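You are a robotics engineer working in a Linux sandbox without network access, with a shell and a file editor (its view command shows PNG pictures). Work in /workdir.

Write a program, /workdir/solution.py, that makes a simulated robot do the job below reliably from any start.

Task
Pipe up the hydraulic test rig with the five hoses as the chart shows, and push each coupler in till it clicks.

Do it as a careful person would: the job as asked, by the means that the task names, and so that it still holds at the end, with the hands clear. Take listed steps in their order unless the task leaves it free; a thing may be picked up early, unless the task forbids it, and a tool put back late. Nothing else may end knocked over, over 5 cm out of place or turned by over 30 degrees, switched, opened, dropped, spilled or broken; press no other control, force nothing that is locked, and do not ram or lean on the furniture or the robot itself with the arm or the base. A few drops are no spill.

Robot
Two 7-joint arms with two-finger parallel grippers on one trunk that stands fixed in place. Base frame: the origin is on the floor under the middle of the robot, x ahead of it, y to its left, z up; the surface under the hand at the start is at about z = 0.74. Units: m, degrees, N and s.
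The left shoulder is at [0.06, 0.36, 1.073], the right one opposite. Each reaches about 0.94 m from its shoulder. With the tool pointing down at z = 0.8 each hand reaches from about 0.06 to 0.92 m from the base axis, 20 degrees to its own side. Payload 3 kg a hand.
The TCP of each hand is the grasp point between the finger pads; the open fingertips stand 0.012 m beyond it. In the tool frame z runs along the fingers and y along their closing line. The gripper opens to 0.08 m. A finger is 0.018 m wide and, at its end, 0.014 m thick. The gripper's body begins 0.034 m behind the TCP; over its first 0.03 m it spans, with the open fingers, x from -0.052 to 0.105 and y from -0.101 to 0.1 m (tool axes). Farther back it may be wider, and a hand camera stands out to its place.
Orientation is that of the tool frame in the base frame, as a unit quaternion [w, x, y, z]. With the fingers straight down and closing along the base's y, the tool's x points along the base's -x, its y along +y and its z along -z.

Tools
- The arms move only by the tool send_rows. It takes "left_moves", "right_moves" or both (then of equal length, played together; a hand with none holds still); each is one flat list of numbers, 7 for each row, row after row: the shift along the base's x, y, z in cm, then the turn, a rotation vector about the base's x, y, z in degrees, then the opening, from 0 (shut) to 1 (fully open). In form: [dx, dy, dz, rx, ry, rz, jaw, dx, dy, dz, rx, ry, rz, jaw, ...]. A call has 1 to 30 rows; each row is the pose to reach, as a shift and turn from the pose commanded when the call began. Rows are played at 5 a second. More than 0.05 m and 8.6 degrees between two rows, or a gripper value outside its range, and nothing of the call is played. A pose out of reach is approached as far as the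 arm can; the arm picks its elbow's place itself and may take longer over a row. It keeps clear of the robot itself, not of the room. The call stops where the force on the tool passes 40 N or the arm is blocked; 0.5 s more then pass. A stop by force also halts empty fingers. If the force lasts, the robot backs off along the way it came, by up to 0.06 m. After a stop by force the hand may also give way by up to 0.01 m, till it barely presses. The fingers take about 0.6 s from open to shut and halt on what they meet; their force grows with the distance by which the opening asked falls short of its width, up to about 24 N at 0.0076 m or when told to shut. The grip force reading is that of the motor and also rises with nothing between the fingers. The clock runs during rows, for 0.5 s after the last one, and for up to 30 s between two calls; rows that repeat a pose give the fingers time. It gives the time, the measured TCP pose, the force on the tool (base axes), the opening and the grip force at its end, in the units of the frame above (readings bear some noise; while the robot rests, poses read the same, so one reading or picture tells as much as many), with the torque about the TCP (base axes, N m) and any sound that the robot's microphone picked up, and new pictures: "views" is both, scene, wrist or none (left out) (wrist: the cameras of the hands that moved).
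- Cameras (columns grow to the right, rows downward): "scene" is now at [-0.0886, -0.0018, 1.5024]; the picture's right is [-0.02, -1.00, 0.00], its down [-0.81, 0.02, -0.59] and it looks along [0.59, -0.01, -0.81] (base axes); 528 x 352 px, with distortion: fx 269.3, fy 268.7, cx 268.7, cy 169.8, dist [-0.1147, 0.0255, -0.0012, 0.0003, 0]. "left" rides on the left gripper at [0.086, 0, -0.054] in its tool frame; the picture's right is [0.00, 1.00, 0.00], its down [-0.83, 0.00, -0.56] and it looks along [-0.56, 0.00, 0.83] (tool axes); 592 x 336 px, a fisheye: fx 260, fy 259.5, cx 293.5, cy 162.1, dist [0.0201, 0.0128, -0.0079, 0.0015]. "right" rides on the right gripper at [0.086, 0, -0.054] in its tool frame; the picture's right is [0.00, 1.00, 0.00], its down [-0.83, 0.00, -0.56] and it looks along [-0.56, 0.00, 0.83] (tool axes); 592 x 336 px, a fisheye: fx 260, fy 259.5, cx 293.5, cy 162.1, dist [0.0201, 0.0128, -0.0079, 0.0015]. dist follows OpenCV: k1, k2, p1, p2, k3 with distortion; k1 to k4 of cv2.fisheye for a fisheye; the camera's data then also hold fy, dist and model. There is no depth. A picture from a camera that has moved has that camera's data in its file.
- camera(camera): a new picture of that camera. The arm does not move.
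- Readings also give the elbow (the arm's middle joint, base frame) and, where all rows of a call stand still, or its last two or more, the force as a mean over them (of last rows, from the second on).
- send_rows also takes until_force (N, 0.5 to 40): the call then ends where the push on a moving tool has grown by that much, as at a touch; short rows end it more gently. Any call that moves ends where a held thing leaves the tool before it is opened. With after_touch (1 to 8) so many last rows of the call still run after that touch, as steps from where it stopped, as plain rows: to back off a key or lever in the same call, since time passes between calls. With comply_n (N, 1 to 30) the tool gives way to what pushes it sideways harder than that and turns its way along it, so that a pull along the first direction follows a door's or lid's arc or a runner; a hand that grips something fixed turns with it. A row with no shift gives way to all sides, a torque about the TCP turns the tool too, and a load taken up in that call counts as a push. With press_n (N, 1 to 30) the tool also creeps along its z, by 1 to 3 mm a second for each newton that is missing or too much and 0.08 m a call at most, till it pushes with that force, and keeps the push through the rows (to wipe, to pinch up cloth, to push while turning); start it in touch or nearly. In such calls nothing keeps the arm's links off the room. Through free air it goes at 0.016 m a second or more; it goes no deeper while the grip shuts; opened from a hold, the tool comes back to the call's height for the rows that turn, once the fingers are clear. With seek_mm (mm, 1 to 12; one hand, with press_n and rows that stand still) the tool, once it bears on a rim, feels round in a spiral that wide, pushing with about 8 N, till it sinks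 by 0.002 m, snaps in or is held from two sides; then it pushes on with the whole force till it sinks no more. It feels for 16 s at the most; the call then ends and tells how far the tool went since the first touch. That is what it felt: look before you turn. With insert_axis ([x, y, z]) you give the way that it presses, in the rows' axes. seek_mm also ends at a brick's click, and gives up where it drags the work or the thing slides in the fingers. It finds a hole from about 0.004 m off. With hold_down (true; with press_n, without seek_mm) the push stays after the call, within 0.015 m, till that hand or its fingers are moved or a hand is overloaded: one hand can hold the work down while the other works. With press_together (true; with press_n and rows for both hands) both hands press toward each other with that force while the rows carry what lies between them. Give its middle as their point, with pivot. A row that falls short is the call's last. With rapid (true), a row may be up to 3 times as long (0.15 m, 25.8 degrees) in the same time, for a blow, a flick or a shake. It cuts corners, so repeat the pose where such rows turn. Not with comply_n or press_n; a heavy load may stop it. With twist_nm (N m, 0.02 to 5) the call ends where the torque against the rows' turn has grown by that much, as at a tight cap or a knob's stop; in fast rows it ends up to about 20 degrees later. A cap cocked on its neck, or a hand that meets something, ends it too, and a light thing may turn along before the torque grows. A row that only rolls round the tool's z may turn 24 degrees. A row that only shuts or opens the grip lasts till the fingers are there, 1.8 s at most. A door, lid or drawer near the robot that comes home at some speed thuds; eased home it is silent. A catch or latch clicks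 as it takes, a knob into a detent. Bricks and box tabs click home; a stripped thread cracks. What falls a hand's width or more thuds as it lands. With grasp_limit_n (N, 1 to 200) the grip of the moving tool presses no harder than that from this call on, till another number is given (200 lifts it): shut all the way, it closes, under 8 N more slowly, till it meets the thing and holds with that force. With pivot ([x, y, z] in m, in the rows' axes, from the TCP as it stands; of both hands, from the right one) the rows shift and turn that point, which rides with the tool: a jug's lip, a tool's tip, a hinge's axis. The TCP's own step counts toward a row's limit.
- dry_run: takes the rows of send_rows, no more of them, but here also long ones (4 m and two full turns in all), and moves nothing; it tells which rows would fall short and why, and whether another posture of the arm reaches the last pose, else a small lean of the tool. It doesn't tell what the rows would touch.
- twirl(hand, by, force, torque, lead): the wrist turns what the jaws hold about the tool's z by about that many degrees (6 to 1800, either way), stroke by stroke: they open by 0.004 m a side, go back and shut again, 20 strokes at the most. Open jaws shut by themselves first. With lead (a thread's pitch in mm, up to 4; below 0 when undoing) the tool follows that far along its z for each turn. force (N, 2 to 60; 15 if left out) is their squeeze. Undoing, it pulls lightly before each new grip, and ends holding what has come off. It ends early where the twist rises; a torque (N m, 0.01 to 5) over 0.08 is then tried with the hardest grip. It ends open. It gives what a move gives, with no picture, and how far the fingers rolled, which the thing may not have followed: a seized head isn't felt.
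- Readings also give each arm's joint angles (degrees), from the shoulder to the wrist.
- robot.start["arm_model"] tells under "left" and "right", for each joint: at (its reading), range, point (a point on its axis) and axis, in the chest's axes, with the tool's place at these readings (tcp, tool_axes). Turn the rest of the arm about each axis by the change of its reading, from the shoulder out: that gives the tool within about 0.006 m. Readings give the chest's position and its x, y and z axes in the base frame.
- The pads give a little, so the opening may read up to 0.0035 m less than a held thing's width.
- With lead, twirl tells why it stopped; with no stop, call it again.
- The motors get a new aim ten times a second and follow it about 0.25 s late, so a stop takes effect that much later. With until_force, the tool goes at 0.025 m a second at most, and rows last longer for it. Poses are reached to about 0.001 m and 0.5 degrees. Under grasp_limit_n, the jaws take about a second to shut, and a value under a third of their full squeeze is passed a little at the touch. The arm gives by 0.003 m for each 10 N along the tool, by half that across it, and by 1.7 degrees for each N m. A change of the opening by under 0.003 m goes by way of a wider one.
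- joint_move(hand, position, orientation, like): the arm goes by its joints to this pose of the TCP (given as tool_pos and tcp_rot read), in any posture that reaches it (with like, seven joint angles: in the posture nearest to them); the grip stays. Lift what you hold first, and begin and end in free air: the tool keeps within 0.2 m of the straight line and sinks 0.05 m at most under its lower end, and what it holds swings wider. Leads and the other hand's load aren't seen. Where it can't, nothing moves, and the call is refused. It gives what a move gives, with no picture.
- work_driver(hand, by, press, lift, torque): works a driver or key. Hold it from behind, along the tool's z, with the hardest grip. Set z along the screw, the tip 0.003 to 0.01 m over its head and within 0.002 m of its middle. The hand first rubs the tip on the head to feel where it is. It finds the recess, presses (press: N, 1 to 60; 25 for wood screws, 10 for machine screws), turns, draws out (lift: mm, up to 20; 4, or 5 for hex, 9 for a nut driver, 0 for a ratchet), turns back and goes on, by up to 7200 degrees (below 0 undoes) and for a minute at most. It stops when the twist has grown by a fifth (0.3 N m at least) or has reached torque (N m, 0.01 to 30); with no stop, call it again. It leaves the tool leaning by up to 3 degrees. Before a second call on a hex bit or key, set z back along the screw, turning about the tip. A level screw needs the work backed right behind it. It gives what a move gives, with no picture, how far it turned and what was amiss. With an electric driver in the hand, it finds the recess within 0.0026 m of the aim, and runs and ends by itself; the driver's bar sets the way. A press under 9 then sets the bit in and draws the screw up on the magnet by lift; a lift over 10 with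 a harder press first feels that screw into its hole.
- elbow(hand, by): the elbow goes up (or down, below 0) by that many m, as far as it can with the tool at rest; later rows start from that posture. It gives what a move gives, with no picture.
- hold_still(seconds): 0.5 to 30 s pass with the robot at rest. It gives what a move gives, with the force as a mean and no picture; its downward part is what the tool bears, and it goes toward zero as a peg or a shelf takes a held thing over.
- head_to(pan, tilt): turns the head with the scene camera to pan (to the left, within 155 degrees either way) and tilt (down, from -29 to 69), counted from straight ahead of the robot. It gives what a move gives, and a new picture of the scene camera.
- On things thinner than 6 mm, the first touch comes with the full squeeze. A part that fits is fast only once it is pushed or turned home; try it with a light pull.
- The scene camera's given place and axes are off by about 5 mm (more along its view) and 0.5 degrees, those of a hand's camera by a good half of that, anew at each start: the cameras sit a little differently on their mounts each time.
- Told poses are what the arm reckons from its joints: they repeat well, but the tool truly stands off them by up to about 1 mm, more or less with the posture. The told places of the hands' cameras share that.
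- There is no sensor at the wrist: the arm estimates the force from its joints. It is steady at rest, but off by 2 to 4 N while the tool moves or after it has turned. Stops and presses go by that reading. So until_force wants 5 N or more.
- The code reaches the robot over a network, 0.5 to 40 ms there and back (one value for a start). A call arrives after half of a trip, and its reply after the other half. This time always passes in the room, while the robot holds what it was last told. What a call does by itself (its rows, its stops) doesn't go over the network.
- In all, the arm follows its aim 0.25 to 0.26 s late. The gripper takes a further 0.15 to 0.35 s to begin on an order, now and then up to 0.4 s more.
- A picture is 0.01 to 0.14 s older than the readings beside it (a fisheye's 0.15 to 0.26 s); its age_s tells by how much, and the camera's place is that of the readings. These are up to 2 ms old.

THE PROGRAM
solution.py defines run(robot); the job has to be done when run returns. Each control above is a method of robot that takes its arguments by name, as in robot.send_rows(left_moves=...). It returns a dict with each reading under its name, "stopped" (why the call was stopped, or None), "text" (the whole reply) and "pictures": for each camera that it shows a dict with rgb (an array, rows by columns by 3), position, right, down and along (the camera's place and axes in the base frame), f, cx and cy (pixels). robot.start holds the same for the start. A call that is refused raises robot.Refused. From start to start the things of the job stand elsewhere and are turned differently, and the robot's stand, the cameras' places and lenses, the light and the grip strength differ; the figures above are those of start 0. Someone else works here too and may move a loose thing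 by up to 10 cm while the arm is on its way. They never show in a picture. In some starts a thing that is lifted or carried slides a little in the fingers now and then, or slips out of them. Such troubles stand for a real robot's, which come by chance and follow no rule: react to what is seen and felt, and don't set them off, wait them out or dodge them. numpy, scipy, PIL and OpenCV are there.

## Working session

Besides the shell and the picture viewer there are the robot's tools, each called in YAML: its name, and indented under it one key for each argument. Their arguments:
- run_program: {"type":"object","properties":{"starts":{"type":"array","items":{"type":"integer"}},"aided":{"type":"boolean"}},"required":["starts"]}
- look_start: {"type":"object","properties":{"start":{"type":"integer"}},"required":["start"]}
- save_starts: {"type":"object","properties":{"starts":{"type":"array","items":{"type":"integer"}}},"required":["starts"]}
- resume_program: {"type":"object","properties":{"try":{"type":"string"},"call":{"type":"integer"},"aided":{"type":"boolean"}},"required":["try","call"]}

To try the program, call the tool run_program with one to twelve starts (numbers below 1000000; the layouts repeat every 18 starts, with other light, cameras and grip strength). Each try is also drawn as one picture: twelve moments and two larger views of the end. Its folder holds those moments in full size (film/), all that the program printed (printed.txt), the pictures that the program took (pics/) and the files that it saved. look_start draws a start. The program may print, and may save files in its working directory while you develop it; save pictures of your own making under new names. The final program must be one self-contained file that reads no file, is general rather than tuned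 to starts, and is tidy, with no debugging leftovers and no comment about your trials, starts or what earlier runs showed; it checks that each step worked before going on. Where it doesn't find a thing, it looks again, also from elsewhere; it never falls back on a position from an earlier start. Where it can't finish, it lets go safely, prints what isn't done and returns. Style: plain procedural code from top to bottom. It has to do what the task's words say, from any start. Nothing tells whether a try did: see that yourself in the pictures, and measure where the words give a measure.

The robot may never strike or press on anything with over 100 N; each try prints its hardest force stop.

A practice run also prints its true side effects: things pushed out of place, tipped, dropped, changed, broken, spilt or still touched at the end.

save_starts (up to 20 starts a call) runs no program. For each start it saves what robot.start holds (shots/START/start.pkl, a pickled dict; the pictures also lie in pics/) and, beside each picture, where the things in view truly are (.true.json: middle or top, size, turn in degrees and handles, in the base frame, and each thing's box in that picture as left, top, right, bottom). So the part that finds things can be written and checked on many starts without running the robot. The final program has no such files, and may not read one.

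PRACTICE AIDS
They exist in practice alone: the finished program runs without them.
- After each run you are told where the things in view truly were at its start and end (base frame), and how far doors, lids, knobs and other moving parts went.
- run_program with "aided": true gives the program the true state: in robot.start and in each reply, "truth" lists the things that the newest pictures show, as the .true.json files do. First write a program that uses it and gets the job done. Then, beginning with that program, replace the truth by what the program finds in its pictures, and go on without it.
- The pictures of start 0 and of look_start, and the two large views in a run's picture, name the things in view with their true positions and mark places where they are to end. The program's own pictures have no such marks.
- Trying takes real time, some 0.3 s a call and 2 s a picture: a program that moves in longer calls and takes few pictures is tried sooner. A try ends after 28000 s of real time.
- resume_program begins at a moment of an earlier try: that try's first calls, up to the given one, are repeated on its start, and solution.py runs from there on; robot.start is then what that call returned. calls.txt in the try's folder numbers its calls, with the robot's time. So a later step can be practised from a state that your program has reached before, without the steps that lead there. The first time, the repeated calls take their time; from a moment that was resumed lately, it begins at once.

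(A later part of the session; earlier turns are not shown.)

run_program:
  starts: [3,0,1,10,15,17]
  aided: true

```text
start 3: the program ran to its end; ended at 1037 s after 575 calls; force stops 0; side effects: none; picture: runs/057_start3/film.png
truly, at the start (base frame, m): blue hose middle [0.556, 0.169, 0.744]; blue hose coupler middle [0.533, 0.318, 0.746], turned 67.0 degrees; blue hose coupler middle [0.581, 0.021, 0.746], turned 61.0 degrees; red hose middle [0.661, 0.253, 0.744]; red hose coupler middle [0.643, 0.392, 0.746], turned 51.0 degrees; red hose coupler middle [0.679, 0.114, 0.746], turned 64.0 degrees; yellow hose middle [0.533, -0.043, 0.744]; yellow hose coupler middle [0.516, 0.101, 0.746], turned 67.0 degrees; yellow hose coupler middle [0.551, -0.187, 0.746], turned 59.0 degrees; green hose middle [0.56, 0.265, 0.744]; green hose coupler middle [0.523, 0.416, 0.746], turned 65.0 degrees; green hose coupler middle [0.596, 0.114, 0.746], turned 94.0 degrees; black hose middle [0.571, -0.227, 0.744]; black hose coupler middle [0.578, -0.047, 0.746], turned 63.0 degrees; black hose coupler middle [0.564, -0.407, 0.746], turned 94.0 degrees
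truly, at the end (base frame, m): blue hose middle [0.634, 0.264, 0.784]; blue hose coupler middle [0.701, 0.18, 0.79], turned 89.0 degrees; blue hose coupler middle [0.7, 0.345, 0.79], turned -86.0 degrees; red hose middle [0.632, 0.204, 0.779]; red hose coupler middle [0.7, 0.143, 0.79], turned 91.0 degrees; red hose coupler middle [0.7, 0.275, 0.79], turned 115.0 degrees; yellow hose middle [0.636, 0.028, 0.779]; yellow hose coupler middle [0.701, -0.045, 0.79], turned -90.0 degrees; yellow hose coupler middle [0.7, 0.106, 0.79], turned -90.0 degrees; green hose middle [0.63, -0.027, 0.784]; green hose coupler middle [0.701, 0.069, 0.79], turned -90.0 degrees; green hose coupler middle [0.7, -0.115, 0.79], turned -88.0 degrees; black hose middle [0.633, -0.096, 0.777]; black hose coupler middle [0.701, 0.032, 0.79], turned 41.0 degrees; black hose coupler middle [0.701, -0.22, 0.79], turned -87.0 degrees; hose chart middle [0.989, 0.006, 0.873], turned -80.0 degrees
Trying anew: the right hand: stopped in row 9 (right hand): the held thing left the tool
Trying anew: the fingers missed the blue hose
Trying anew: the fingers came down on something
All ten couplers are in.

start 0: the program ran to its end; ended at 873 s after 466 calls; force stops 0; side effects: none; picture: runs/057_start0/film.png
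truly, at the start (base frame, m): blue hose middle [0.301, 0.231, 0.744]; blue hose coupler middle [0.307, 0.381, 0.746], turned 51.0 degrees; blue hose coupler middle [0.295, 0.081, 0.746], turned 55.0 degrees; red hose middle [0.456, 0.225, 0.749]; red hose coupler middle [0.451, 0.366, 0.746], turned 53.0 degrees; red hose coupler middle [0.465, 0.086, 0.746], turned -51.0 degrees; yellow hose middle [0.413, -0.227, 0.744]; yellow hose coupler middle [0.378, -0.086, 0.746], turned 74.0 degrees; yellow hose coupler middle [0.447, -0.368, 0.746], turned 65.0 degrees; green hose middle [0.483, 0.307, 0.744]; green hose coupler middle [0.511, 0.459, 0.746], turned 35.0 degrees; green hose coupler middle [0.454, 0.155, 0.746], turned -17.0 degrees; black hose middle [0.302, -0.221, 0.744]; black hose coupler middle [0.332, -0.044, 0.746], turned 52.0 degrees; black hose coupler middle [0.271, -0.398, 0.746], turned 86.0 degrees; hose chart middle [0.761, 0.026, 0.873], turned -96.0 degrees
truly, at the end (base frame, m): blue hose middle [0.433, 0.223, 0.79]; blue hose coupler middle [0.5, 0.13, 0.79], turned 119.0 degrees; blue hose coupler middle [0.501, 0.295, 0.79], turned -132.0 degrees; red hose middle [0.431, 0.157, 0.782]; red hose coupler middle [0.5, 0.093, 0.79], turned 90.0 degrees; red hose coupler middle [0.501, 0.225, 0.79], turned 89.0 degrees; yellow hose middle [0.435, -0.029, 0.775]; yellow hose coupler middle [0.5, 0.056, 0.789], turned -87.0 degrees; yellow hose coupler middle [0.501, -0.095, 0.79], turned -101.0 degrees; green hose middle [0.433, -0.079, 0.78]; green hose coupler middle [0.501, 0.019, 0.791], turned -159.0 degrees; green hose coupler middle [0.5, -0.165, 0.791], turned 87.0 degrees; black hose middle [0.434, -0.147, 0.779]; black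 hose coupler middle [0.501, -0.27, 0.79], turned 91.0 degrees; black hose coupler middle [0.501, -0.018, 0.79], turned 90.0 degrees; hose chart middle [0.761, 0.026, 0.873], turned -96.0 degrees
All ten couplers are in.

start 1: the program ran to its end; ended at 1006 s after 562 calls; force stops 0; side effects: none; picture: runs/057_start1/film.png
truly, at the start (base frame, m): blue hose middle [0.415, 0.152, 0.744]; blue hose coupler middle [0.438, 0.3, 0.746], turned 44.0 degrees; blue hose coupler middle [0.393, 0.004, 0.746], turned 49.0 degrees; red hose middle [0.616, 0.316, 0.747]; red hose coupler middle [0.675, 0.444, 0.746], turned 5.0 degrees; red hose coupler middle [0.577, 0.182, 0.746], turned 119.0 degrees; yellow hose middle [0.509, -0.212, 0.745]; yellow hose coupler middle [0.431, -0.093, 0.746], turned 18.0 degrees; yellow hose coupler middle [0.556, -0.349, 0.746], turned 169.0 degrees; green hose middle [0.538, 0.246, 0.744]; green hose coupler middle [0.53, 0.4, 0.746], turned 51.0 degrees; green hose coupler middle [0.546, 0.091, 0.746], turned 89.0 degrees; black hose middle [0.493, -0.168, 0.744]; black hose coupler middle [0.503, 0.011, 0.746], turned 67.0 degrees; black hose coupler middle [0.48, -0.348, 0.746], turned 82.0 degrees
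truly, at the end (base frame, m): blue hose middle [0.534, 0.21, 0.776]; blue hose coupler middle [0.6, 0.13, 0.79], turned -90.0 degrees; blue hose coupler middle [0.601, 0.295, 0.79], turned -90.0 degrees; red hose middle [0.531, 0.157, 0.78]; red hose coupler middle [0.601, 0.225, 0.791], turned 160.0 degrees; red hose coupler middle [0.6, 0.093, 0.79], turned -90.0 degrees; yellow hose middle [0.534, -0.028, 0.775]; yellow hose coupler middle [0.601, -0.095, 0.79], turned -72.0 degrees; yellow hose coupler middle [0.601, 0.056, 0.79], turned -65.0 degrees; green hose middle [0.533, -0.079, 0.779]; green hose coupler middle [0.601, 0.019, 0.79], turned -132.0 degrees; green hose coupler middle [0.601, -0.165, 0.79], turned 90.0 degrees; black hose middle [0.533, -0.145, 0.778]; black hose coupler middle [0.601, -0.27, 0.79], turned 91.0 degrees; black hose coupler middle [0.601, -0.018, 0.79], turned -89.0 degrees
All ten couplers are in.

start 10: the program ran to its end; ended at 1157 s after 627 calls; force stops 0; side effects: none; picture: runs/057_start10/film.png
truly, at the start (base frame, m): blue hose middle [0.439, 0.352, 0.744]; blue hose coupler middle [0.446, 0.502, 0.746], turned 51.0 degrees; blue hose coupler middle [0.432, 0.202, 0.746], turned 55.0 degrees; red hose middle [0.555, 0.224, 0.744]; red hose coupler middle [0.535, 0.363, 0.746], turned 51.0 degrees; red hose coupler middle [0.575, 0.086, 0.746], turned 65.0 degrees; yellow hose middle [0.604, -0.214, 0.744]; yellow hose coupler middle [0.577, -0.071, 0.746], turned 71.0 degrees; yellow hose coupler middle [0.632, -0.356, 0.746], turned 62.0 degrees; green hose middle [0.58, 0.374, 0.744]; green hose coupler middle [0.586, 0.529, 0.746], turned 46.0 degrees; green hose coupler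 middle [0.573, 0.219, 0.746], turned 83.0 degrees; black hose middle [0.426, -0.016, 0.744]; black hose coupler middle [0.372, 0.155, 0.746], turned 79.0 degrees; black hose coupler middle [0.479, -0.188, 0.746], turned 113.0 degrees; hose chart middle [0.886, 0.018, 0.873], turned -98.0 degrees
truly, at the end (base frame, m): blue hose middle [0.532, 0.256, 0.778]; blue hose coupler middle [0.6, 0.345, 0.79], turned -88.0 degrees; blue hose coupler middle [0.6, 0.18, 0.79], turned -89.0 degrees; red hose middle [0.533, 0.202, 0.777]; red hose coupler middle [0.601, 0.143, 0.79], turned -87.0 degrees; red hose coupler middle [0.6, 0.275, 0.79], turned -70.0 degrees; yellow hose middle [0.533, 0.034, 0.774]; yellow hose coupler middle [0.6, 0.106, 0.789], turned 90.0 degrees; yellow hose coupler middle [0.601, -0.045, 0.79], turned 90.0 degrees; green hose middle [0.532, -0.029, 0.782]; green hose coupler middle [0.601, 0.069, 0.79], turned -85.0 degrees; green hose coupler middle [0.6, -0.115, 0.79], turned 91.0 degrees; black hose middle [0.535, -0.095, 0.776]; black hose coupler middle [0.601, -0.22, 0.79], turned 89.0 degrees; black hose coupler middle [0.601, 0.032, 0.79], turned 90.0 degrees; hose chart middle [0.886, 0.018, 0.873], turned -98.0 degrees
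Trying anew: the right hand: stopped in row 8 (right hand): the held thing left the tool
Trying anew: the fingers missed the red hose
Trying anew: the fingers missed the red hose
Trying anew: the red coupler has slid in the fingers
All ten couplers are in.

start 15: the program ran to its end; ended at 1142 s after 605 calls; force stops 0; side effects: none; picture: runs/057_start15/film.png
truly, at the start (base frame, m): blue hose middle [0.399, 0.357, 0.744]; blue hose coupler middle [0.417, 0.505, 0.746], turned 47.0 degrees; blue hose coupler middle [0.382, 0.208, 0.746], turned 51.0 degrees; red hose middle [0.518, 0.315, 0.744]; red hose coupler middle [0.542, 0.453, 0.746], turned 33.0 degrees; red hose coupler middle [0.495, 0.177, 0.746], turned 47.0 degrees; yellow hose middle [0.445, -0.139, 0.744]; yellow hose coupler middle [0.46, 0.005, 0.746], turned 55.0 degrees; yellow hose coupler middle [0.431, -0.283, 0.746], turned 45.0 degrees; green hose middle [0.522, 0.145, 0.744]; green hose coupler middle [0.526, 0.299, 0.746], turned 47.0 degrees; green hose coupler middle [0.518, -0.01, 0.746], turned 84.0 degrees; black hose middle [0.385, -0.088, 0.744]; black hose coupler middle [0.393, 0.092, 0.746], turned 60.0 degrees; black hose coupler middle [0.378, -0.268, 0.746], turned 93.0 degrees; hose chart middle [0.849, 0.087, 0.873], turned -84.0 degrees
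truly, at the end (base frame, m): blue hose middle [0.485, 0.275, 0.785]; blue hose coupler middle [0.551, 0.345, 0.79], turned 31.0 degrees; blue hose coupler middle [0.55, 0.18, 0.79], turned 73.0 degrees; red hose middle [0.483, 0.219, 0.781]; red hose coupler middle [0.551, 0.143, 0.79], turned -91.0 degrees; red hose coupler middle [0.551, 0.275, 0.79], turned -90.0 degrees; yellow hose middle [0.482, 0.023, 0.776]; yellow hose coupler middle [0.551, -0.045, 0.79], turned 172.0 degrees; yellow hose coupler middle [0.551, 0.106, 0.789], turned 172.0 degrees; green hose middle [0.482, -0.027, 0.783]; green hose coupler middle [0.55, -0.115, 0.79], turned -91.0 degrees; green hose coupler middle [0.551, 0.069, 0.791], turned -89.0 degrees; black hose middle [0.485, -0.098, 0.778]; black hose coupler middle [0.55, -0.22, 0.79], turned 107.0 degrees; black hose coupler middle [0.551, 0.032, 0.79], turned 90.0 degrees
Trying anew: the fingers came down on something
Trying anew: the left hand: stopped in row 8 (left hand): the held thing left the tool
All ten couplers are in.

start 17: the program ran to its end; ended at 1068 s after 584 calls; force stops 0; side effects: none; picture: runs/057_start17/film.png
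truly, at the start (base frame, m): blue hose middle [0.479, 0.172, 0.744]; blue hose coupler middle [0.477, 0.322, 0.746], turned 54.0 degrees; blue hose coupler middle [0.481, 0.022, 0.746], turned 58.0 degrees; red hose middle [0.635, 0.068, 0.744]; red hose coupler middle [0.614, 0.207, 0.746], turned 52.0 degrees; red hose coupler middle [0.665, -0.068, 0.746], turned 103.0 degrees; yellow hose middle [0.6, -0.149, 0.744]; yellow hose coupler middle [0.609, -0.004, 0.746], turned 38.0 degrees; yellow hose coupler middle [0.59, -0.293, 0.746], turned 61.0 degrees; green hose middle [0.601, 0.163, 0.744]; green hose coupler middle [0.547, 0.309, 0.746], turned 100.0 degrees; green hose coupler middle [0.659, 0.019, 0.747], turned -61.0 degrees; black hose middle [0.616, -0.212, 0.745]; black hose coupler middle [0.57, -0.038, 0.746], turned -11.0 degrees; black hose coupler middle [0.664, -0.386, 0.746], turned 175.0 degrees
truly, at the end (base frame, m): blue hose middle [0.633, 0.155, 0.776]; blue hose coupler middle [0.701, 0.08, 0.79], turned 91.0 degrees; blue hose coupler middle [0.7, 0.245, 0.789], turned 95.0 degrees; red hose middle [0.633, 0.101, 0.773]; red hose coupler middle [0.7, 0.043, 0.789], turned -36.0 degrees; red hose coupler middle [0.7, 0.175, 0.789], turned -93.0 degrees; yellow hose middle [0.633, -0.079, 0.777]; yellow hose coupler middle [0.699, 0.006, 0.79], turned -91.0 degrees; yellow hose coupler middle [0.701, -0.145, 0.79], turned -111.0 degrees; green hose middle [0.633, -0.13, 0.785]; green hose coupler middle [0.699, -0.215, 0.79], turned -89.0 degrees; green hose coupler middle [0.7, -0.031, 0.791], turned 20.0 degrees; black hose middle [0.633, -0.193, 0.783]; black hose coupler middle [0.7, -0.32, 0.79], turned -89.0 degrees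; black hose coupler middle [0.7, -0.068, 0.79], turned -90.0 degrees; hose chart middle [0.965, -0.111, 0.873], turned -95.0 degrees
Trying anew: the left hand: stopped in row 8 (left hand): the held thing left the tool
Trying anew: the left hand: stopped in row 9 (left hand): the held thing left the tool
All ten couplers are in.
```

```bash
cd /workdir; python3 dev/edge.py '057*' | grep "=>"; grep "NOTE hangs\|NOTE empty\|FAILED\|RESULT\|thud\|leant" runs/057*/log.txt | cut -c1-160; python3 dev/tails.py 57
```

```text
/057_start15 c226 43 relay l red [-.038 .319] at -87,238,25 far [-.103 .091] cost 17.4 => [('red', -174, 158, -21), ('red', -246, 378, 105)] 
s/057_start3 c373 69 relay r gre [-.146 -.144] at -152,-69,-84 far [-.175 .147] cost 6.7 => [('gre', -158, -303, -90), ('gre', -252, -53, 156)] 
runs/057_start0/log.txt:[873 c466] RESULT []
runs/057_start1/log.txt:[757 c422] NOTE hangs over 
runs/057_start1/log.txt:[870 c483] NOTE hangs over 
runs/057_start1/log.txt:[1006 c562] RESULT []
runs/057_start10/log.txt:[70 c48] NOTE hangs over 
runs/057_start10/log.txt:[442 c235] FAILED the right hand: stopped in row 8 (right hand): the held thing left the tool
runs/057_start10/log.txt:[615 c331] NOTE hangs over 
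runs/057_start10/log.txt:[628 c336] NOTE hangs over 
runs/057_start10/log.txt:[729 c391] NOTE empty grip
runs/057_start10/log.txt:[733 c394] NOTE empty grip
runs/057_start10/log.txt:[738 c397] NOTE empty grip
runs/057_start10/log.txt:[740 c399] FAILED the fingers missed the red hose
runs/057_start10/log.txt:[871 c476] NOTE empty grip
runs/057_start10/log.txt:[875 c479] NOTE empty grip
runs/057_start10/log.txt:[880 c482] NOTE empty grip
runs/057_start10/log.txt:[883 c484] FAILED the fingers missed the red hose
runs/057_start10/log.txt:[903 c495] NOTE empty grip
runs/057_start10/log.txt:[918 c503] NOTE hangs over 
runs/057_start10/log.txt:[1004 c548] FAILED the red coupler has slid in the fingers
runs/057_start10/log.txt:[1014 c554] NOTE hangs over 
runs/057_start10/log.txt:[1028 c560] NOTE hangs over 
runs/057_start10/log.txt:[1043 c566] NOTE hangs over 
runs/057_start10/log.txt:[1157 c627] RESULT []
runs/057_start15/log.txt:[734 c377] NOTE hangs over 
runs/057_start15/log.txt:[777 c400] NOTE hangs over 
runs/057_start15/log.txt:[812 c421] FAILED the fingers came down on something
runs/057_start15/log.txt:[816 c423]    . joint l [-80.1, 260.0, 260.6] F [0.0, -1.8, -1.3] w 0.033 0.0 q 4 -4 -5 131 0 74 0  heard: thud
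runs/057_start15/log.txt:[835 c435] FAILED the left hand: stopped in row 8 (left hand): the held thing left the tool
runs/057_start15/log.txt:[1142 c605] RESULT []
runs/057_start17/log.txt:[106 c67] NOTE hangs over 
runs/057_start17/log.txt:[121 c73] NOTE hangs over 
runs/057_start17/log.txt:[136 c79] NOTE hangs over 
runs/057_start17/log.txt:[220 c126] FAILED the left hand: stopped in row 8 (left hand): the held thing left the tool
runs/057_start17/log.txt:[672 c362]    . send_ l [-164.6, 170.0, 113.1] F [0.6, 1.0, 0.0] w 0.0 32.1 q 70 24 -45 132 14 33 92 STOP stopped in row 9 (left hand):
runs/057_start17/log.txt:[672 c362] FAILED the left hand: stopped in row 9 (left hand): the held thing left the tool
runs/057_start17/log.txt:[729 c394] NOTE hangs over 
runs/057_start17/log.txt:[741 c399] NOTE hangs over 
runs/057_start17/log.txt:[752 c404] NOTE hangs over 
runs/057_start17/log.txt:[1068 c584] RESULT []
runs/057_start3/log.txt:[146 c86]    . send_ r [-121.7, -205.6, 158.6] F [1.1, 1.9, -1.0] w 0.0 23.6 q 14 19 12 124 8 31 -55 STOP stopped in row 9 (right hand):
runs/057_start3/log.txt:[146 c86] FAILED the right hand: stopped in row 9 (right hand): the held thing left the tool
runs/057_start3/log.txt:[326 c184] NOTE hangs over 
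runs/057_start3/log.txt:[588 c322] NOTE hangs over 
runs/057_start3/log.txt:[658 c359] NOTE empty grip
runs/057_start3/log.txt:[662 c362] NOTE empty grip
runs/057_start3/log.txt:[667 c365] NOTE empty grip
runs/057_start3/log.txt:[670 c367] FAILED the fingers missed the blue hose
runs/057_start3/log.txt:[903 c499] FAILED the fingers came down on something
runs/057_start3/log.txt:[1037 c575] RESULT []
57
   flip far 12 123 133 140 145 147 151 156 164 164 164 189 216
   flip near 4 151 155 160 212
   hauled 10 1 1 34 35 54 73 73 74 93 94
   pull far 27 100 119 143 144 145 147 151 154 162 165 166 170 170 171 173 174 174 178 178 189 191 198 204 207 207 222 252
   pull near 21 52 84 91 108 113 123 127 138 147 147 157 164 167 167 169 170 175 190 190 209 221
```

```bash
cd /workdir && wc -l src/*.py && cat src/60_steps.py
```

```text
   84 src/00_head.py
  116 src/10_geometry.py
  142 src/20_rig.py
  199 src/30_hoses.py
  111 src/35_coupler.py
  245 src/40_arms.py
  374 src/50_plans.py
  366 src/60_steps.py
 1637 total


# ---------------------------------------------------------------- the steps of the job

def touch_down(hand, depth):
    """Lowers the hand till it touches, slowly where the bench should be, by depth below."""
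    way = [shifted(hand, -down * Z)[0] for down in np.arange(depth - 0.003, depth + 0.006, 0.0008)]
    if not move(hand, way, speed=0.012, until_force=6)["stopped"]:
        raise Failed("the fingers did not meet the bench")
    dbg('touch', round(to_rig(world[hand]["p"])[2], 4))


def close_look(hand, end):
    """Follows a lying coupler with the hand's camera till the hand stands right over it; gives its place and yaw."""
    colour, p, yaw = end["colour"], end["p"], end["yaw"]
    for _ in range(3):
        glide(hand, [holding(p, yaw, 0.045)], hold=1)
        view = look(hand, 'close_' + colour)
        before = p, yaw
        p, yaw, match = fit_lying(view, colour, p, yaw)
        if match < 1.2:
            around = bench_map(view, *(before[0][:2, None] + np.arange(-0.075, 0.075, 0.001)))
            near = [other for other in find_ends(around) if other["colour"] == colour]
            p, yaw = (near[0]["p"], near[0]["yaw"]) if near else (p + X, yaw)
        if norm(p - end["p"]) > 0.035 or abs(wrap(yaw - end["yaw"])) > 30 or finger_gap(holding(p, yaw)) < 0.002:
            break
        if match >= 1.2 and norm(p - before[0]) < 0.009 and abs(wrap(yaw - before[1])) < 17:
            return p, yaw
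    raise Failed(f"the {colour} coupler does not lie where it did")


def pick_up(plan):
    """Grips a coupler's sleeve, or the hose at the plan's grip; gives how far ahead of the TCP that is held.

    Bare hose may arch over the bench, so it is also felt for higher up.
    """
    hand, end, (p, yaw), exact = plan["hand"], plan["end"], plan["grip"], "port" in plan
    arm = world[hand]
    swing(hand, *holding(p, yaw, OVER), rehearse(hand, plan["q"][None], way_up(p, yaw)[:2])[0][0])
    arm["opening"] = gape = GAPE + np.clip(grip_room(plan["others"], p, yaw) - 0.007, 0, 0.008)
    if exact:
        p, yaw = close_look(hand, end)
    glide(hand, [holding(p, yaw, 0.028), holding(p, yaw, 0.016)], speed=0.1)
    for force in (6, 8):
        if not move(hand, [holding(p, yaw, 0.0003)], speed=0.012, until_force=force)["stopped"]:
            break
    if to_rig(arm["p"])[2] > GRIP_Z + 0.002:
        raise Failed("the fingers came down on something")
    for _ in range(1 if exact else 3):
        set_fingers(hand, 0.0)
        if (0.0105 if exact else 0.001) < arm["width"] < 0.0152:
            arm["holds"] = True
            return (from_rig(p) - arm["p"]) @ heading(world["rig_yaw"] + yaw) + 0.0008
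        dbg('NOTE empty grip')
        set_fingers(hand, gape)
        glide(hand, shifted(hand, 0.015 * Z), speed=0.06)
    raise Failed(f"the fingers missed the {end['colour']} hose")


def gripped(hand):
    """The place and yaw of a hand's grip in the rig's frame."""
    yaw = yaw_of(-world[hand]["R"][:, 0]) - world["rig_yaw"]
    return to_rig(world[hand]["p"]) + GRIP_BACK * heading(yaw) + (AXIS_Z - GRIP_Z) * Z, yaw


def hangs_over(hand, colour, onward):
    """Tips the hand so that its camera looks back along the held hose: whether that runs out to the bench's edge."""
    (p, yaw), pose = gripped(hand), world[hand]["aim"]
    tipped = [(pose[0], tool_axes(world["rig_yaw"] + yaw, -tilt * onward * heading(yaw)[1])) for tilt in (45, 33, 20)]
    move(hand, [aim for aim in tipped if can_follow(hand, [aim, pose])][:1], hold=1)
    view = look(hand, 'edge_' + colour)
    move(hand, [pose])
    edge = bench_map(view, BENCH_FRONT + np.arange(0, 0.09, 0.001), p[1] + np.arange(-0.35, 0.35, 0.001))
    return covered_by(edge, colour)[6:36].any(1).mean() > 0.8


def way_hauling(plan, onward):
    """A way that lifts the held hose right out, stills it on the bench and stretches it out nearer the rig."""
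    hand, behind = plan["hand"], norm(plan["grip"][0] - plan["end"]["p"])
    hanging, (p, yaw) = LENGTHS[plan["end"]["colour"]] - behind, gripped(hand)
    top, span = np.array([-0.13, p[1], AXIS_Z]), (hanging - 0.07) * onward * Y
    for swivel, back in itertools.product((0, 20, -20, 40, -40), (1.0, 0.5, 0.0)):
        tail, spot = top - back * span, top + (1 - back) * span - 0.03 * X
        way = [holding(place, yaw + swivel, hanging - down)
               for place, down in ((top, 0.0), (top, 0.07), (tail, 0.01), (tail, 0.07))]
        way += way_down(spot, yaw + swivel, behind, onward)
        if hand in hands_for(tail, spot) and can_follow(hand, way):
            return way
    return None


def lay_down(plan, descent, onward):
    """Lowers the held hose, lets go and rises; a loose one that would slide off the bench is hauled in first.

    Bare hose is let go higher than a sleeve, or it might spring up behind a finger's pad.
    """
    hand, colour, arm = plan["hand"], plan["end"]["colour"], world[plan["hand"]]
    for _ in range(3):
        way = colour not in begun() and hangs_over(hand, colour, onward) and way_hauling(plan, onward)
        dbg('NOTE hangs over' if way or way is None else 'edge ok', 'NO WAY' * (way is None))
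        if not way or move(hand, way[:-2], speed=0.1)["stopped"]:
            break
        descent = way[-2:]
    move(hand, descent, speed=0.15)
    height = GRIP_Z + (0.003 if arm["width"] > 0.008 else 0.022)
    if move(hand, shifted(hand, (height - to_rig(arm["p"])[2]) * Z), speed=0.025, until_force=7)["stopped"]:
        move(hand, shifted(hand, 0.002 * Z))
    set_fingers(hand, GAPE)
    move(hand, [holding(*gripped(hand), above) for above in (0.01, 0.02, 0.03, 0.127)])


def line_up(hand, colour, port, ahead):
    """Looks at the held coupler and its port; gives the tool's pose that sets its tip level at the port's mouth."""
    glide(hand, [before_port(port, 0.05)], speed=0.1, hold=1)
    view = look(hand, 'held_' + colour)
    p, R, match = fit_held(view, colour, ahead)
    ring = find_ring(view, from_rig(PORTS[port]), 0.005)
    dbg('ring', None if ring is None else (1000 * (to_rig(ring) - PORTS[port])).round(1), 'ahead %.4f' % ahead)
    if ring is None:
        ring = from_rig(PORTS[port])
    tip = (p + TIP_END * R[:, 0] - view["tool_p"]) @ view["tool_R"]
    rise = np.degrees(np.arcsin(R[:, 0] @ view["tool_R"] @ tool_axes(0, TILT)[2]))
    for left in range(8) if match > 0.9 else ():
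        tool = before_port(port, 0)[1] @ turn(Y, rise - left)
        if hand_gap(ring - tool @ tip + (TIP_END - SLEEVE_END) * heading(world["rig_yaw"]), tool, 0.014) > 0:
            dbg('rise %.1f left %d' % (rise, left))
            return ring - tool @ tip, tool
    raise Failed(f"the {colour} coupler has slid in the fingers")


def push(hand, goal, force):
    """Moves the TCP slowly toward goal till the force has grown by so much, and eases off; gives the reply."""
    arm = world[hand]
    reply = move(hand, [(goal, arm["aim"][1])], speed=0.012, until_force=force)
    if not reply["stopped"]:
        move(hand, [(arm["p"], arm["aim"][1])])
    return reply


def plug_in(hand, colour, port, ahead):
    """Feels the held coupler into its port, pushes till it clicks, tries it with a light pull and lets go."""
    arm, inward = world[hand], heading(world["rig_yaw"])
    for _ in range(3):
        mouth, tool = line_up(hand, colour, port, ahead)
        glide(hand, [(mouth - 0.012 * inward, tool), (mouth - 0.005 * inward, tool)], speed=0.1)
        reply = move(hand, hold=20, press_n=18, seek_mm=4, insert_axis=inward.tolist())
        dbg('depth', (1000 * (arm['p'] - mouth)).round(1), 'snap' in reply["text"], (reply['stopped'] or '')[30:60])
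        if "snap" not in reply["text"] and (arm["p"] - mouth) @ inward > 0.003:
            reply = push(hand, arm["p"] + 0.012 * inward, 22)
            dbg('pushed', (1000 * (arm['p'] - mouth)).round(1), 'snap' in reply["text"])
        if "snap" in reply["text"]:
            break
    else:
        raise Failed(f"the {colour} coupler does not click in {PORT_NAMES[port]}")
    home = arm["aim"]
    if not touched(push(hand, home[0] - 0.008 * inward, 7)):
        raise Failed(f"the {colour} coupler does not hold in {PORT_NAMES[port]}")
    dbg('pull', (1000 * (arm['p'] - home[0])).round(1))
    world["plugged"].add(port)
    move(hand, [home], hold=1)
    set_fingers(hand, 0.022)
    glide(hand, shifted(hand, -0.004 * inward - 0.03 * tool[:, 2]), speed=0.06)
    glide(hand, shifted(hand, -0.04 * inward + 0.11 * Z))


def settle_tail(plan):
    """Drapes the held hose again, farther out, while its tail is seen too near the rig to be gripped."""
    hand, colour, place, farther = plan["hand"], plan["end"]["colour"], plan["tail"], 0.0
    for _ in range(2):
        bench = bench_map(look(hand, 'tail_' + colour), MAP_X[MAP_X < -0.025], place[1] + np.arange(-0.1, 0.1, 0.001))
        tails = [end for end in find_ends(bench) if end["colour"] == colour and end["score"] > 1.7]
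        tail = max(tails + last_seen(bench, colour, PORTS[plan["port"]]), key=lambda end: end["score"], default=None)
        dbg('NOTE tail', tail and (tail['p'][:2].round(3), round(tail['yaw']), round(tail['score'], 1)))
        if (not tail or tail["p"][0] < place[0] + 0.015
                or grip_room(plan["others"], tail["p"] + 0.006 * X, tail["yaw"]) > 0.003):
            return
        farther = min(farther + tail["p"][0] - place[0], 0.07)
        ways = [way_draping(colour, plan["port"], place - part * farther * X, plan["past"]) for part in (1.0, 0.6, 0.3)]
        ways = [way for way in ways if can_follow(hand, way + way_in(plan["port"]))]
        if not ways:
            return
        glide(hand, ways[0], speed=0.15, hold=1)


def connect(plan):
    """Takes a coupler from the bench to its port and plugs it in."""
    ahead = pick_up(plan)
    glide(plan["hand"], plan["way"], speed=0.15, hold=1)
    if "past" in plan:
        settle_tail(plan)
    plug_in(plan["hand"], plan["end"]["colour"], plan["port"], ahead)


def relay(plan):
    """Takes up a hose and lays it where its coupler can be gripped."""
    pick_up(plan)
    glide(plan["hand"], plan["way"][:-2], speed=0.15)
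    lay_down(plan, plan["way"][-2:], plan["onward"])


def rake(plan):
    """Sets the shut fingers on the bench and draws a hose away from the rig."""
    hand, way = plan["hand"], plan["way"]
    swing(hand, *way[0], plan["q"])
    glide(hand, way[1:3], opening=0.0, speed=0.12)
    touch_down(hand, 0.012)
    rise = -0.001 if plan["pressing"] else 0.001
    stroke = shifted(hand, rise * Z) + shifted(hand, at_height(way[3][0] - way[2][0], rise))
    move(hand, stroke, speed=0.025, until_force=15)
    upright = world[hand]["p"] + 0.15 * Z, tool_axes(world["rig_yaw"], TILT)
    glide(hand, shifted(hand, 0.004 * heading(world["rig_yaw"]) + 0.004 * Z) + [upright])


def lift_clear(hand):
    arm = world[hand]
    if arm["p"][2] < TABLE_Z + 0.16:
        move(hand, [(at_height(arm["p"], TABLE_Z + 0.17) - 0.01 * heading(world["rig_yaw"]), arm["R"])], speed=0.12)


def back_out(plan):
    """After a step that failed: lays down what the hand still holds and lifts it clear."""
    hand, colour = plan["hand"], plan["end"]["colour"]
    arm, inward = world[hand], heading(world["rig_yaw"])
    if not arm["holds"] or arm["width"] < 0.0015:
        lift_clear(hand)
        return
    move(hand, shifted(hand, min(0.0, -0.065 - to_rig(arm["p"])[0]) * inward), speed=0.05)
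    move(hand, [(at_height(arm["p"], max(arm["p"][2], TABLE_Z + 0.11)) - 0.03 * inward, arm["R"])], speed=0.1)
    places = stretching(resting_places(plan["others"], colour), colour, to_rig(arm["p"]), plan["tail"])
    for p, yaw in [(p, yaw) for _, p, yaw in places if hand in hands_for(p)][:12] + [plan["grip"]]:
        way = way_down(p, yaw, 0.0, np.sign(yaw))
        if can_follow(hand, way):
            break
    else:
        way = [arm["aim"]] * 3
    move(hand, way[:-2], speed=0.12)
    lay_down(plan, way[-2:], np.sign(yaw))


def lookout(hand, vantage=0):
    """The poses from which a hand's camera overlooks its half of the bench."""
    x, side, z, tilt = ((-0.08, 0.26, 0.26, -22), (-0.12, 0.17, 0.23, -15), (-0.02, 0.33, 0.32, -25))[vantage]
    return rig_pose(x, side if hand == "left" else -side, z, tilt=tilt)


def parked(hand):
    return rig_pose(-0.10, 0.50 if hand == "left" else -0.45, 0.28, tilt=-10)


def survey(vantage=0):
    """Maps the hoses with both hands' cameras, and checks that the plugged ones are still in their ports."""
    for hand in sorted(HANDS, key=lambda hand: abs(to_rig(world[hand]["p"])[1])):
        swing(hand, *lookout(hand, vantage))
        if world[hand]["opening"] > 0:
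            set_fingers(hand, 0.0)
    views = [look(hand, 'over') for hand in HANDS]
    bench = map_hoses(views)
    pulled_out = {port for colour in COLOURS for port in ports_of(colour, True)
                  if not sits_in_port(bench, views, colour, port)}
    if pulled_out and vantage == 0:
        dbg('NOTE pulled out', pulled_out)
        world["plugged"] -= pulled_out
        bench = map_hoses(views)
    dbg('ENDS', *['%s(%.0f,%.0f,%.0f)%.1f' % (e['colour'][:3], *1000 * e['p'][:2], e['yaw'], e['score']) for e in bench['ends']])
    return bench


def locate_rig(robot):
    """Finds the rig with the head's camera, then exactly from its ports with the hands' cameras."""
    p, yaw, score = find_rig(as_view(robot.start["pictures"]["scene"]))
    for pan, tilt in ((0, 52), (0, 40), (25, 50), (-25, 50)):
        if score < 0.68:
            for hand, side in zip(HANDS, (0.36, -0.36)):
                swing(hand, np.array([0.42, side, 1.12]), tool_axes(0))
            view = as_view(robot.head_to(pan=pan, tilt=tilt)["pictures"]["scene"])
            p, yaw, score = max((p, yaw, score), find_rig(view), key=lambda found: found[2])
    dbg('rig', p, yaw, score)
    if score < 0.5:
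        raise Failed("the rig is not to be seen")
    world.update(rig_p=p, rig_yaw=yaw)
    for shift in (0.0, 0.03, -0.03):
        views = []
        for hand in HANDS:
            swing(hand, *lookout(hand))
        p, yaw, _ = find_rig(look("left" if shift else "right", 'rig'), np.r_[world["rig_p"][:2], world["rig_yaw"]])
        dbg('rig', p, yaw, _)
        world.update(rig_p=p, rig_yaw=yaw)
        for hand, sides in zip(HANDS, ((0.2, 0.05), (-0.26, -0.08))):
            for side in sides:
                glide(hand, [rig_pose(-0.055, side + shift, 0.125, tilt=TILT)], hold=1)
                views.append(look(hand, 'ports'))
            glide(hand, [lookout(hand)])
        if fit_ports(views) >= 4 and fit_ports(views) >= 10:
            return
    raise Failed("the rig's ports are not to be seen")


def look_at_chart():
    """Reads the chart with a hand's camera, from up to four places."""
    for hand, side, tilt in (("right", -0.06, 15), ("left", 0.10, 15), ("right", -0.15, 25), ("left", 0.04, 25)):
        glide(hand, [rig_pose(0.02, side, 0.32, tilt=tilt)], hold=1)
        chart = read_chart(look(hand, 'chart'))
        glide(hand, [lookout(hand)])
        if chart:
            return chart
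    raise Failed("the chart cannot be read")


def set_up(robot):
    """Finds how the hands' cameras sit, where the rig stands and what the chart shows."""
    take_readings(robot.start)
    for hand in HANDS:
        arm = world[hand]
        mount = find_mount(as_view(robot.start["pictures"][hand]), arm["width"])
        arm.update(aim=(arm["p"], arm["R"]), opening=0.08, holds=False, mount=mount)
    locate_rig(robot)
    world["chart"] = look_at_chart()


def carry_out(plan):
    """Does one step with the other hand parked; its grip is remembered unless it plugged a port."""
    idle = HANDS[plan["hand"] == "left"]
    world["tried"].append((plan["hand"], *plan["grip"]))
    dbg('PLAN', _n[0] - 1, plan['step'].__name__, plan['hand'], plan['end']['colour'], plan['end']['p'][:2].round(3), PORT_NAMES[plan['port']] if 'port' in plan else 'at %d,%d,%d%s' % (*1000 * plan['grip'][0][:2], plan['grip'][1], ' press' * plan.get('pressing', 0)), 'far', plan.get('tail', X)[:2].round(3), 'cost %.1f' % plan['cost'])
    try:
        swing(idle, *parked(idle))
        plan["step"](plan)
    except Failed as failure:
        dbg('FAILED', failure)
        print("Trying anew:", failure)
        back_out(plan)
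    if plan.get("port") in world["plugged"]:
        world["tried"].pop()


def pipe_up():
    """Looks, plans and acts till all ports are plugged; where there is no plan, looks again from elsewhere."""
    vantage = 0
    for steps_left in range(50, -1, -1):
        try:
            plan = plan_next(survey(vantage))
        except Failed as failure:
            dbg('FAILED survey', failure)
            print("No look at the bench:", failure)
            plan = NO_PLAN
            for hand in HANDS:
                lift_clear(hand)
        vantage = vantage + 1 if plan["cost"] == np.inf else 0
        if len(world["plugged"]) == len(PORTS) or vantage == 3 or steps_left == 0:
            return
        if vantage == 0:
            carry_out(plan)


def run(robot):
    world.update(robot=robot, arm_model=robot.start["arm_model"], chest=np.array(robot.start["chest position"]),
                 left={}, right={}, rig_p=np.array([9.0, 0.0, TABLE_Z]), rig_yaw=0.0, plugged=set(), tried=[])
    try:
        set_up(robot)
        pipe_up()
    except Failed as failure:
        dbg('GAVE UP', failure)
        print("Stopped:", failure)
    missing = [name for port, name in enumerate(PORT_NAMES) if port not in world["plugged"]]
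    dbg('RESULT', missing)
    print("Not connected: " + ", ".join(missing) if missing else "All ten couplers are in.")
```

```bash
cd /workdir && cat dev/xs.py; cat dev/edge.py; ls runs | tail -20; ls runs/057_start17 | grep edge | head -60
```

```text
import pickle, numpy as np, glob, re, cv2, sys
from PIL import Image
s=float(sys.argv[2]) if len(sys.argv)>2 else .66; c=int(sys.argv[3]) if len(sys.argv)>3 else 3
ims=[cv2.resize(np.asarray(pickle.load(open(f,'rb'))['view']['rgb']).astype('uint8'),None,fx=s,fy=s,interpolation=cv2.INTER_AREA) for f in sorted(glob.glob('/workdir/runs/'+sys.argv[1]))]
while len(ims)%c: ims.append(ims[0]*0)
Image.fromarray(np.vstack([np.hstack(ims[i:i+c]) for i in range(0,len(ims),c)])).save('/workdir/tmp/a.png')
import re,sys,glob
# for every step on a loose hose: the frontmost coupler that it moved
for d in sorted(sum([glob.glob('/workdir/runs/'+a) for a in sys.argv[1:]],[])):
    L=[l for l in open(d+'/log.txt') if re.search('ENDS|PLAN|FAILED',l)]; n=0; hist=[]
    E=lambda l:[(c,int(x),int(y),int(w),float(s)) for c,x,y,w,s in re.findall(r'(\w+)\((-?\d+),(-?\d+),(-?\d+)\)([\d.]+)',l)]
    for i,l in enumerate(L):
        m=re.search(r'c(\d+)\] PLAN (\d+) (\w+) (\w+) (\w+) (.*)',l)
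        if not m: continue
        a=E(L[i-1]); nx=[x for x in L[i+1:] if 'ENDS' in x]
        if not nx: continue
        b=E(nx[0]); c=m[5][:3]
        moved=[e for e in b if not any(o[0]==e[0] and abs(o[1]-e[1])+abs(o[2]-e[2])<8 for o in a) and sum(o[0]==e[0] for o in a)==2 and not (m[3]=='connect' and e[0]==c)]
        lost=[k for k in {e[0] for e in a} if sum(e[0]==k for e in b)==0 and not (m[3]=='connect' and k==c)]
        if m[3]=='relay' and sum(e[0]==c for e in a)==2: hist.append(min([e[1] for e in moved]+[0]))
        if lost or any(e[1]<-232 for e in moved): print(d[-12:],'c'+m[1],m[2],m[3],m[4][0],c,re.sub(r'\s+',' ',m[6]).replace('0.','.'),'=>',[e[:4] for e in moved if e[0]==c or e[1]<-232],'LOST' if lost else '',*lost)
    print(d[-12:],sorted(hist))
049_start3
049_start7
050_start3
051_start104
052_start104
053_start104
054_start0
054_start12
054_start13
054_start14
054_start3
054_start6
055_start6
056_start6
057_start0
057_start1
057_start10
057_start15
057_start17
057_start3
009_edge_blue.pkl
012_edge_blue.pkl
015_edge_black.pkl
016_edge_black.pkl
017_edge_black.pkl
033_edge_black.pkl
036_edge_yellow.pkl
039_edge_yellow.pkl
063_edge_red.pkl
066_edge_green.pkl
071_edge_green.pkl
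074_edge_red.pkl
075_edge_red.pkl
076_edge_red.pkl
079_edge_red.pkl
091_edge_green.pkl
094_edge_green.pkl
097_edge_green.pkl
```

```bash
cd /workdir && python3 dev/xs.py '057_start17/*edge*.pkl' .6 4; grep -n -E "edge ok|hangs over" runs/057_start17/log.txt
```

```text
41:[45 c30] edge ok 
64:[76 c49] edge ok 
86:[106 c67] NOTE hangs over 
93:[121 c73] NOTE hangs over 
100:[136 c79] NOTE hangs over 
223:[286 c162] edge ok 
246:[318 c181] edge ok 
268:[350 c199] edge ok 
480:[606 c328] edge ok 
503:[644 c347] edge ok 
540:[698 c376] edge ok 
562:[729 c394] NOTE hangs over 
568:[741 c399] NOTE hangs over 
574:[752 c404] NOTE hangs over 
598:[790 c424] edge ok 
698:[916 c493] edge ok 
720:[947 c511] edge ok 
742:[978 c529] edge ok 
```

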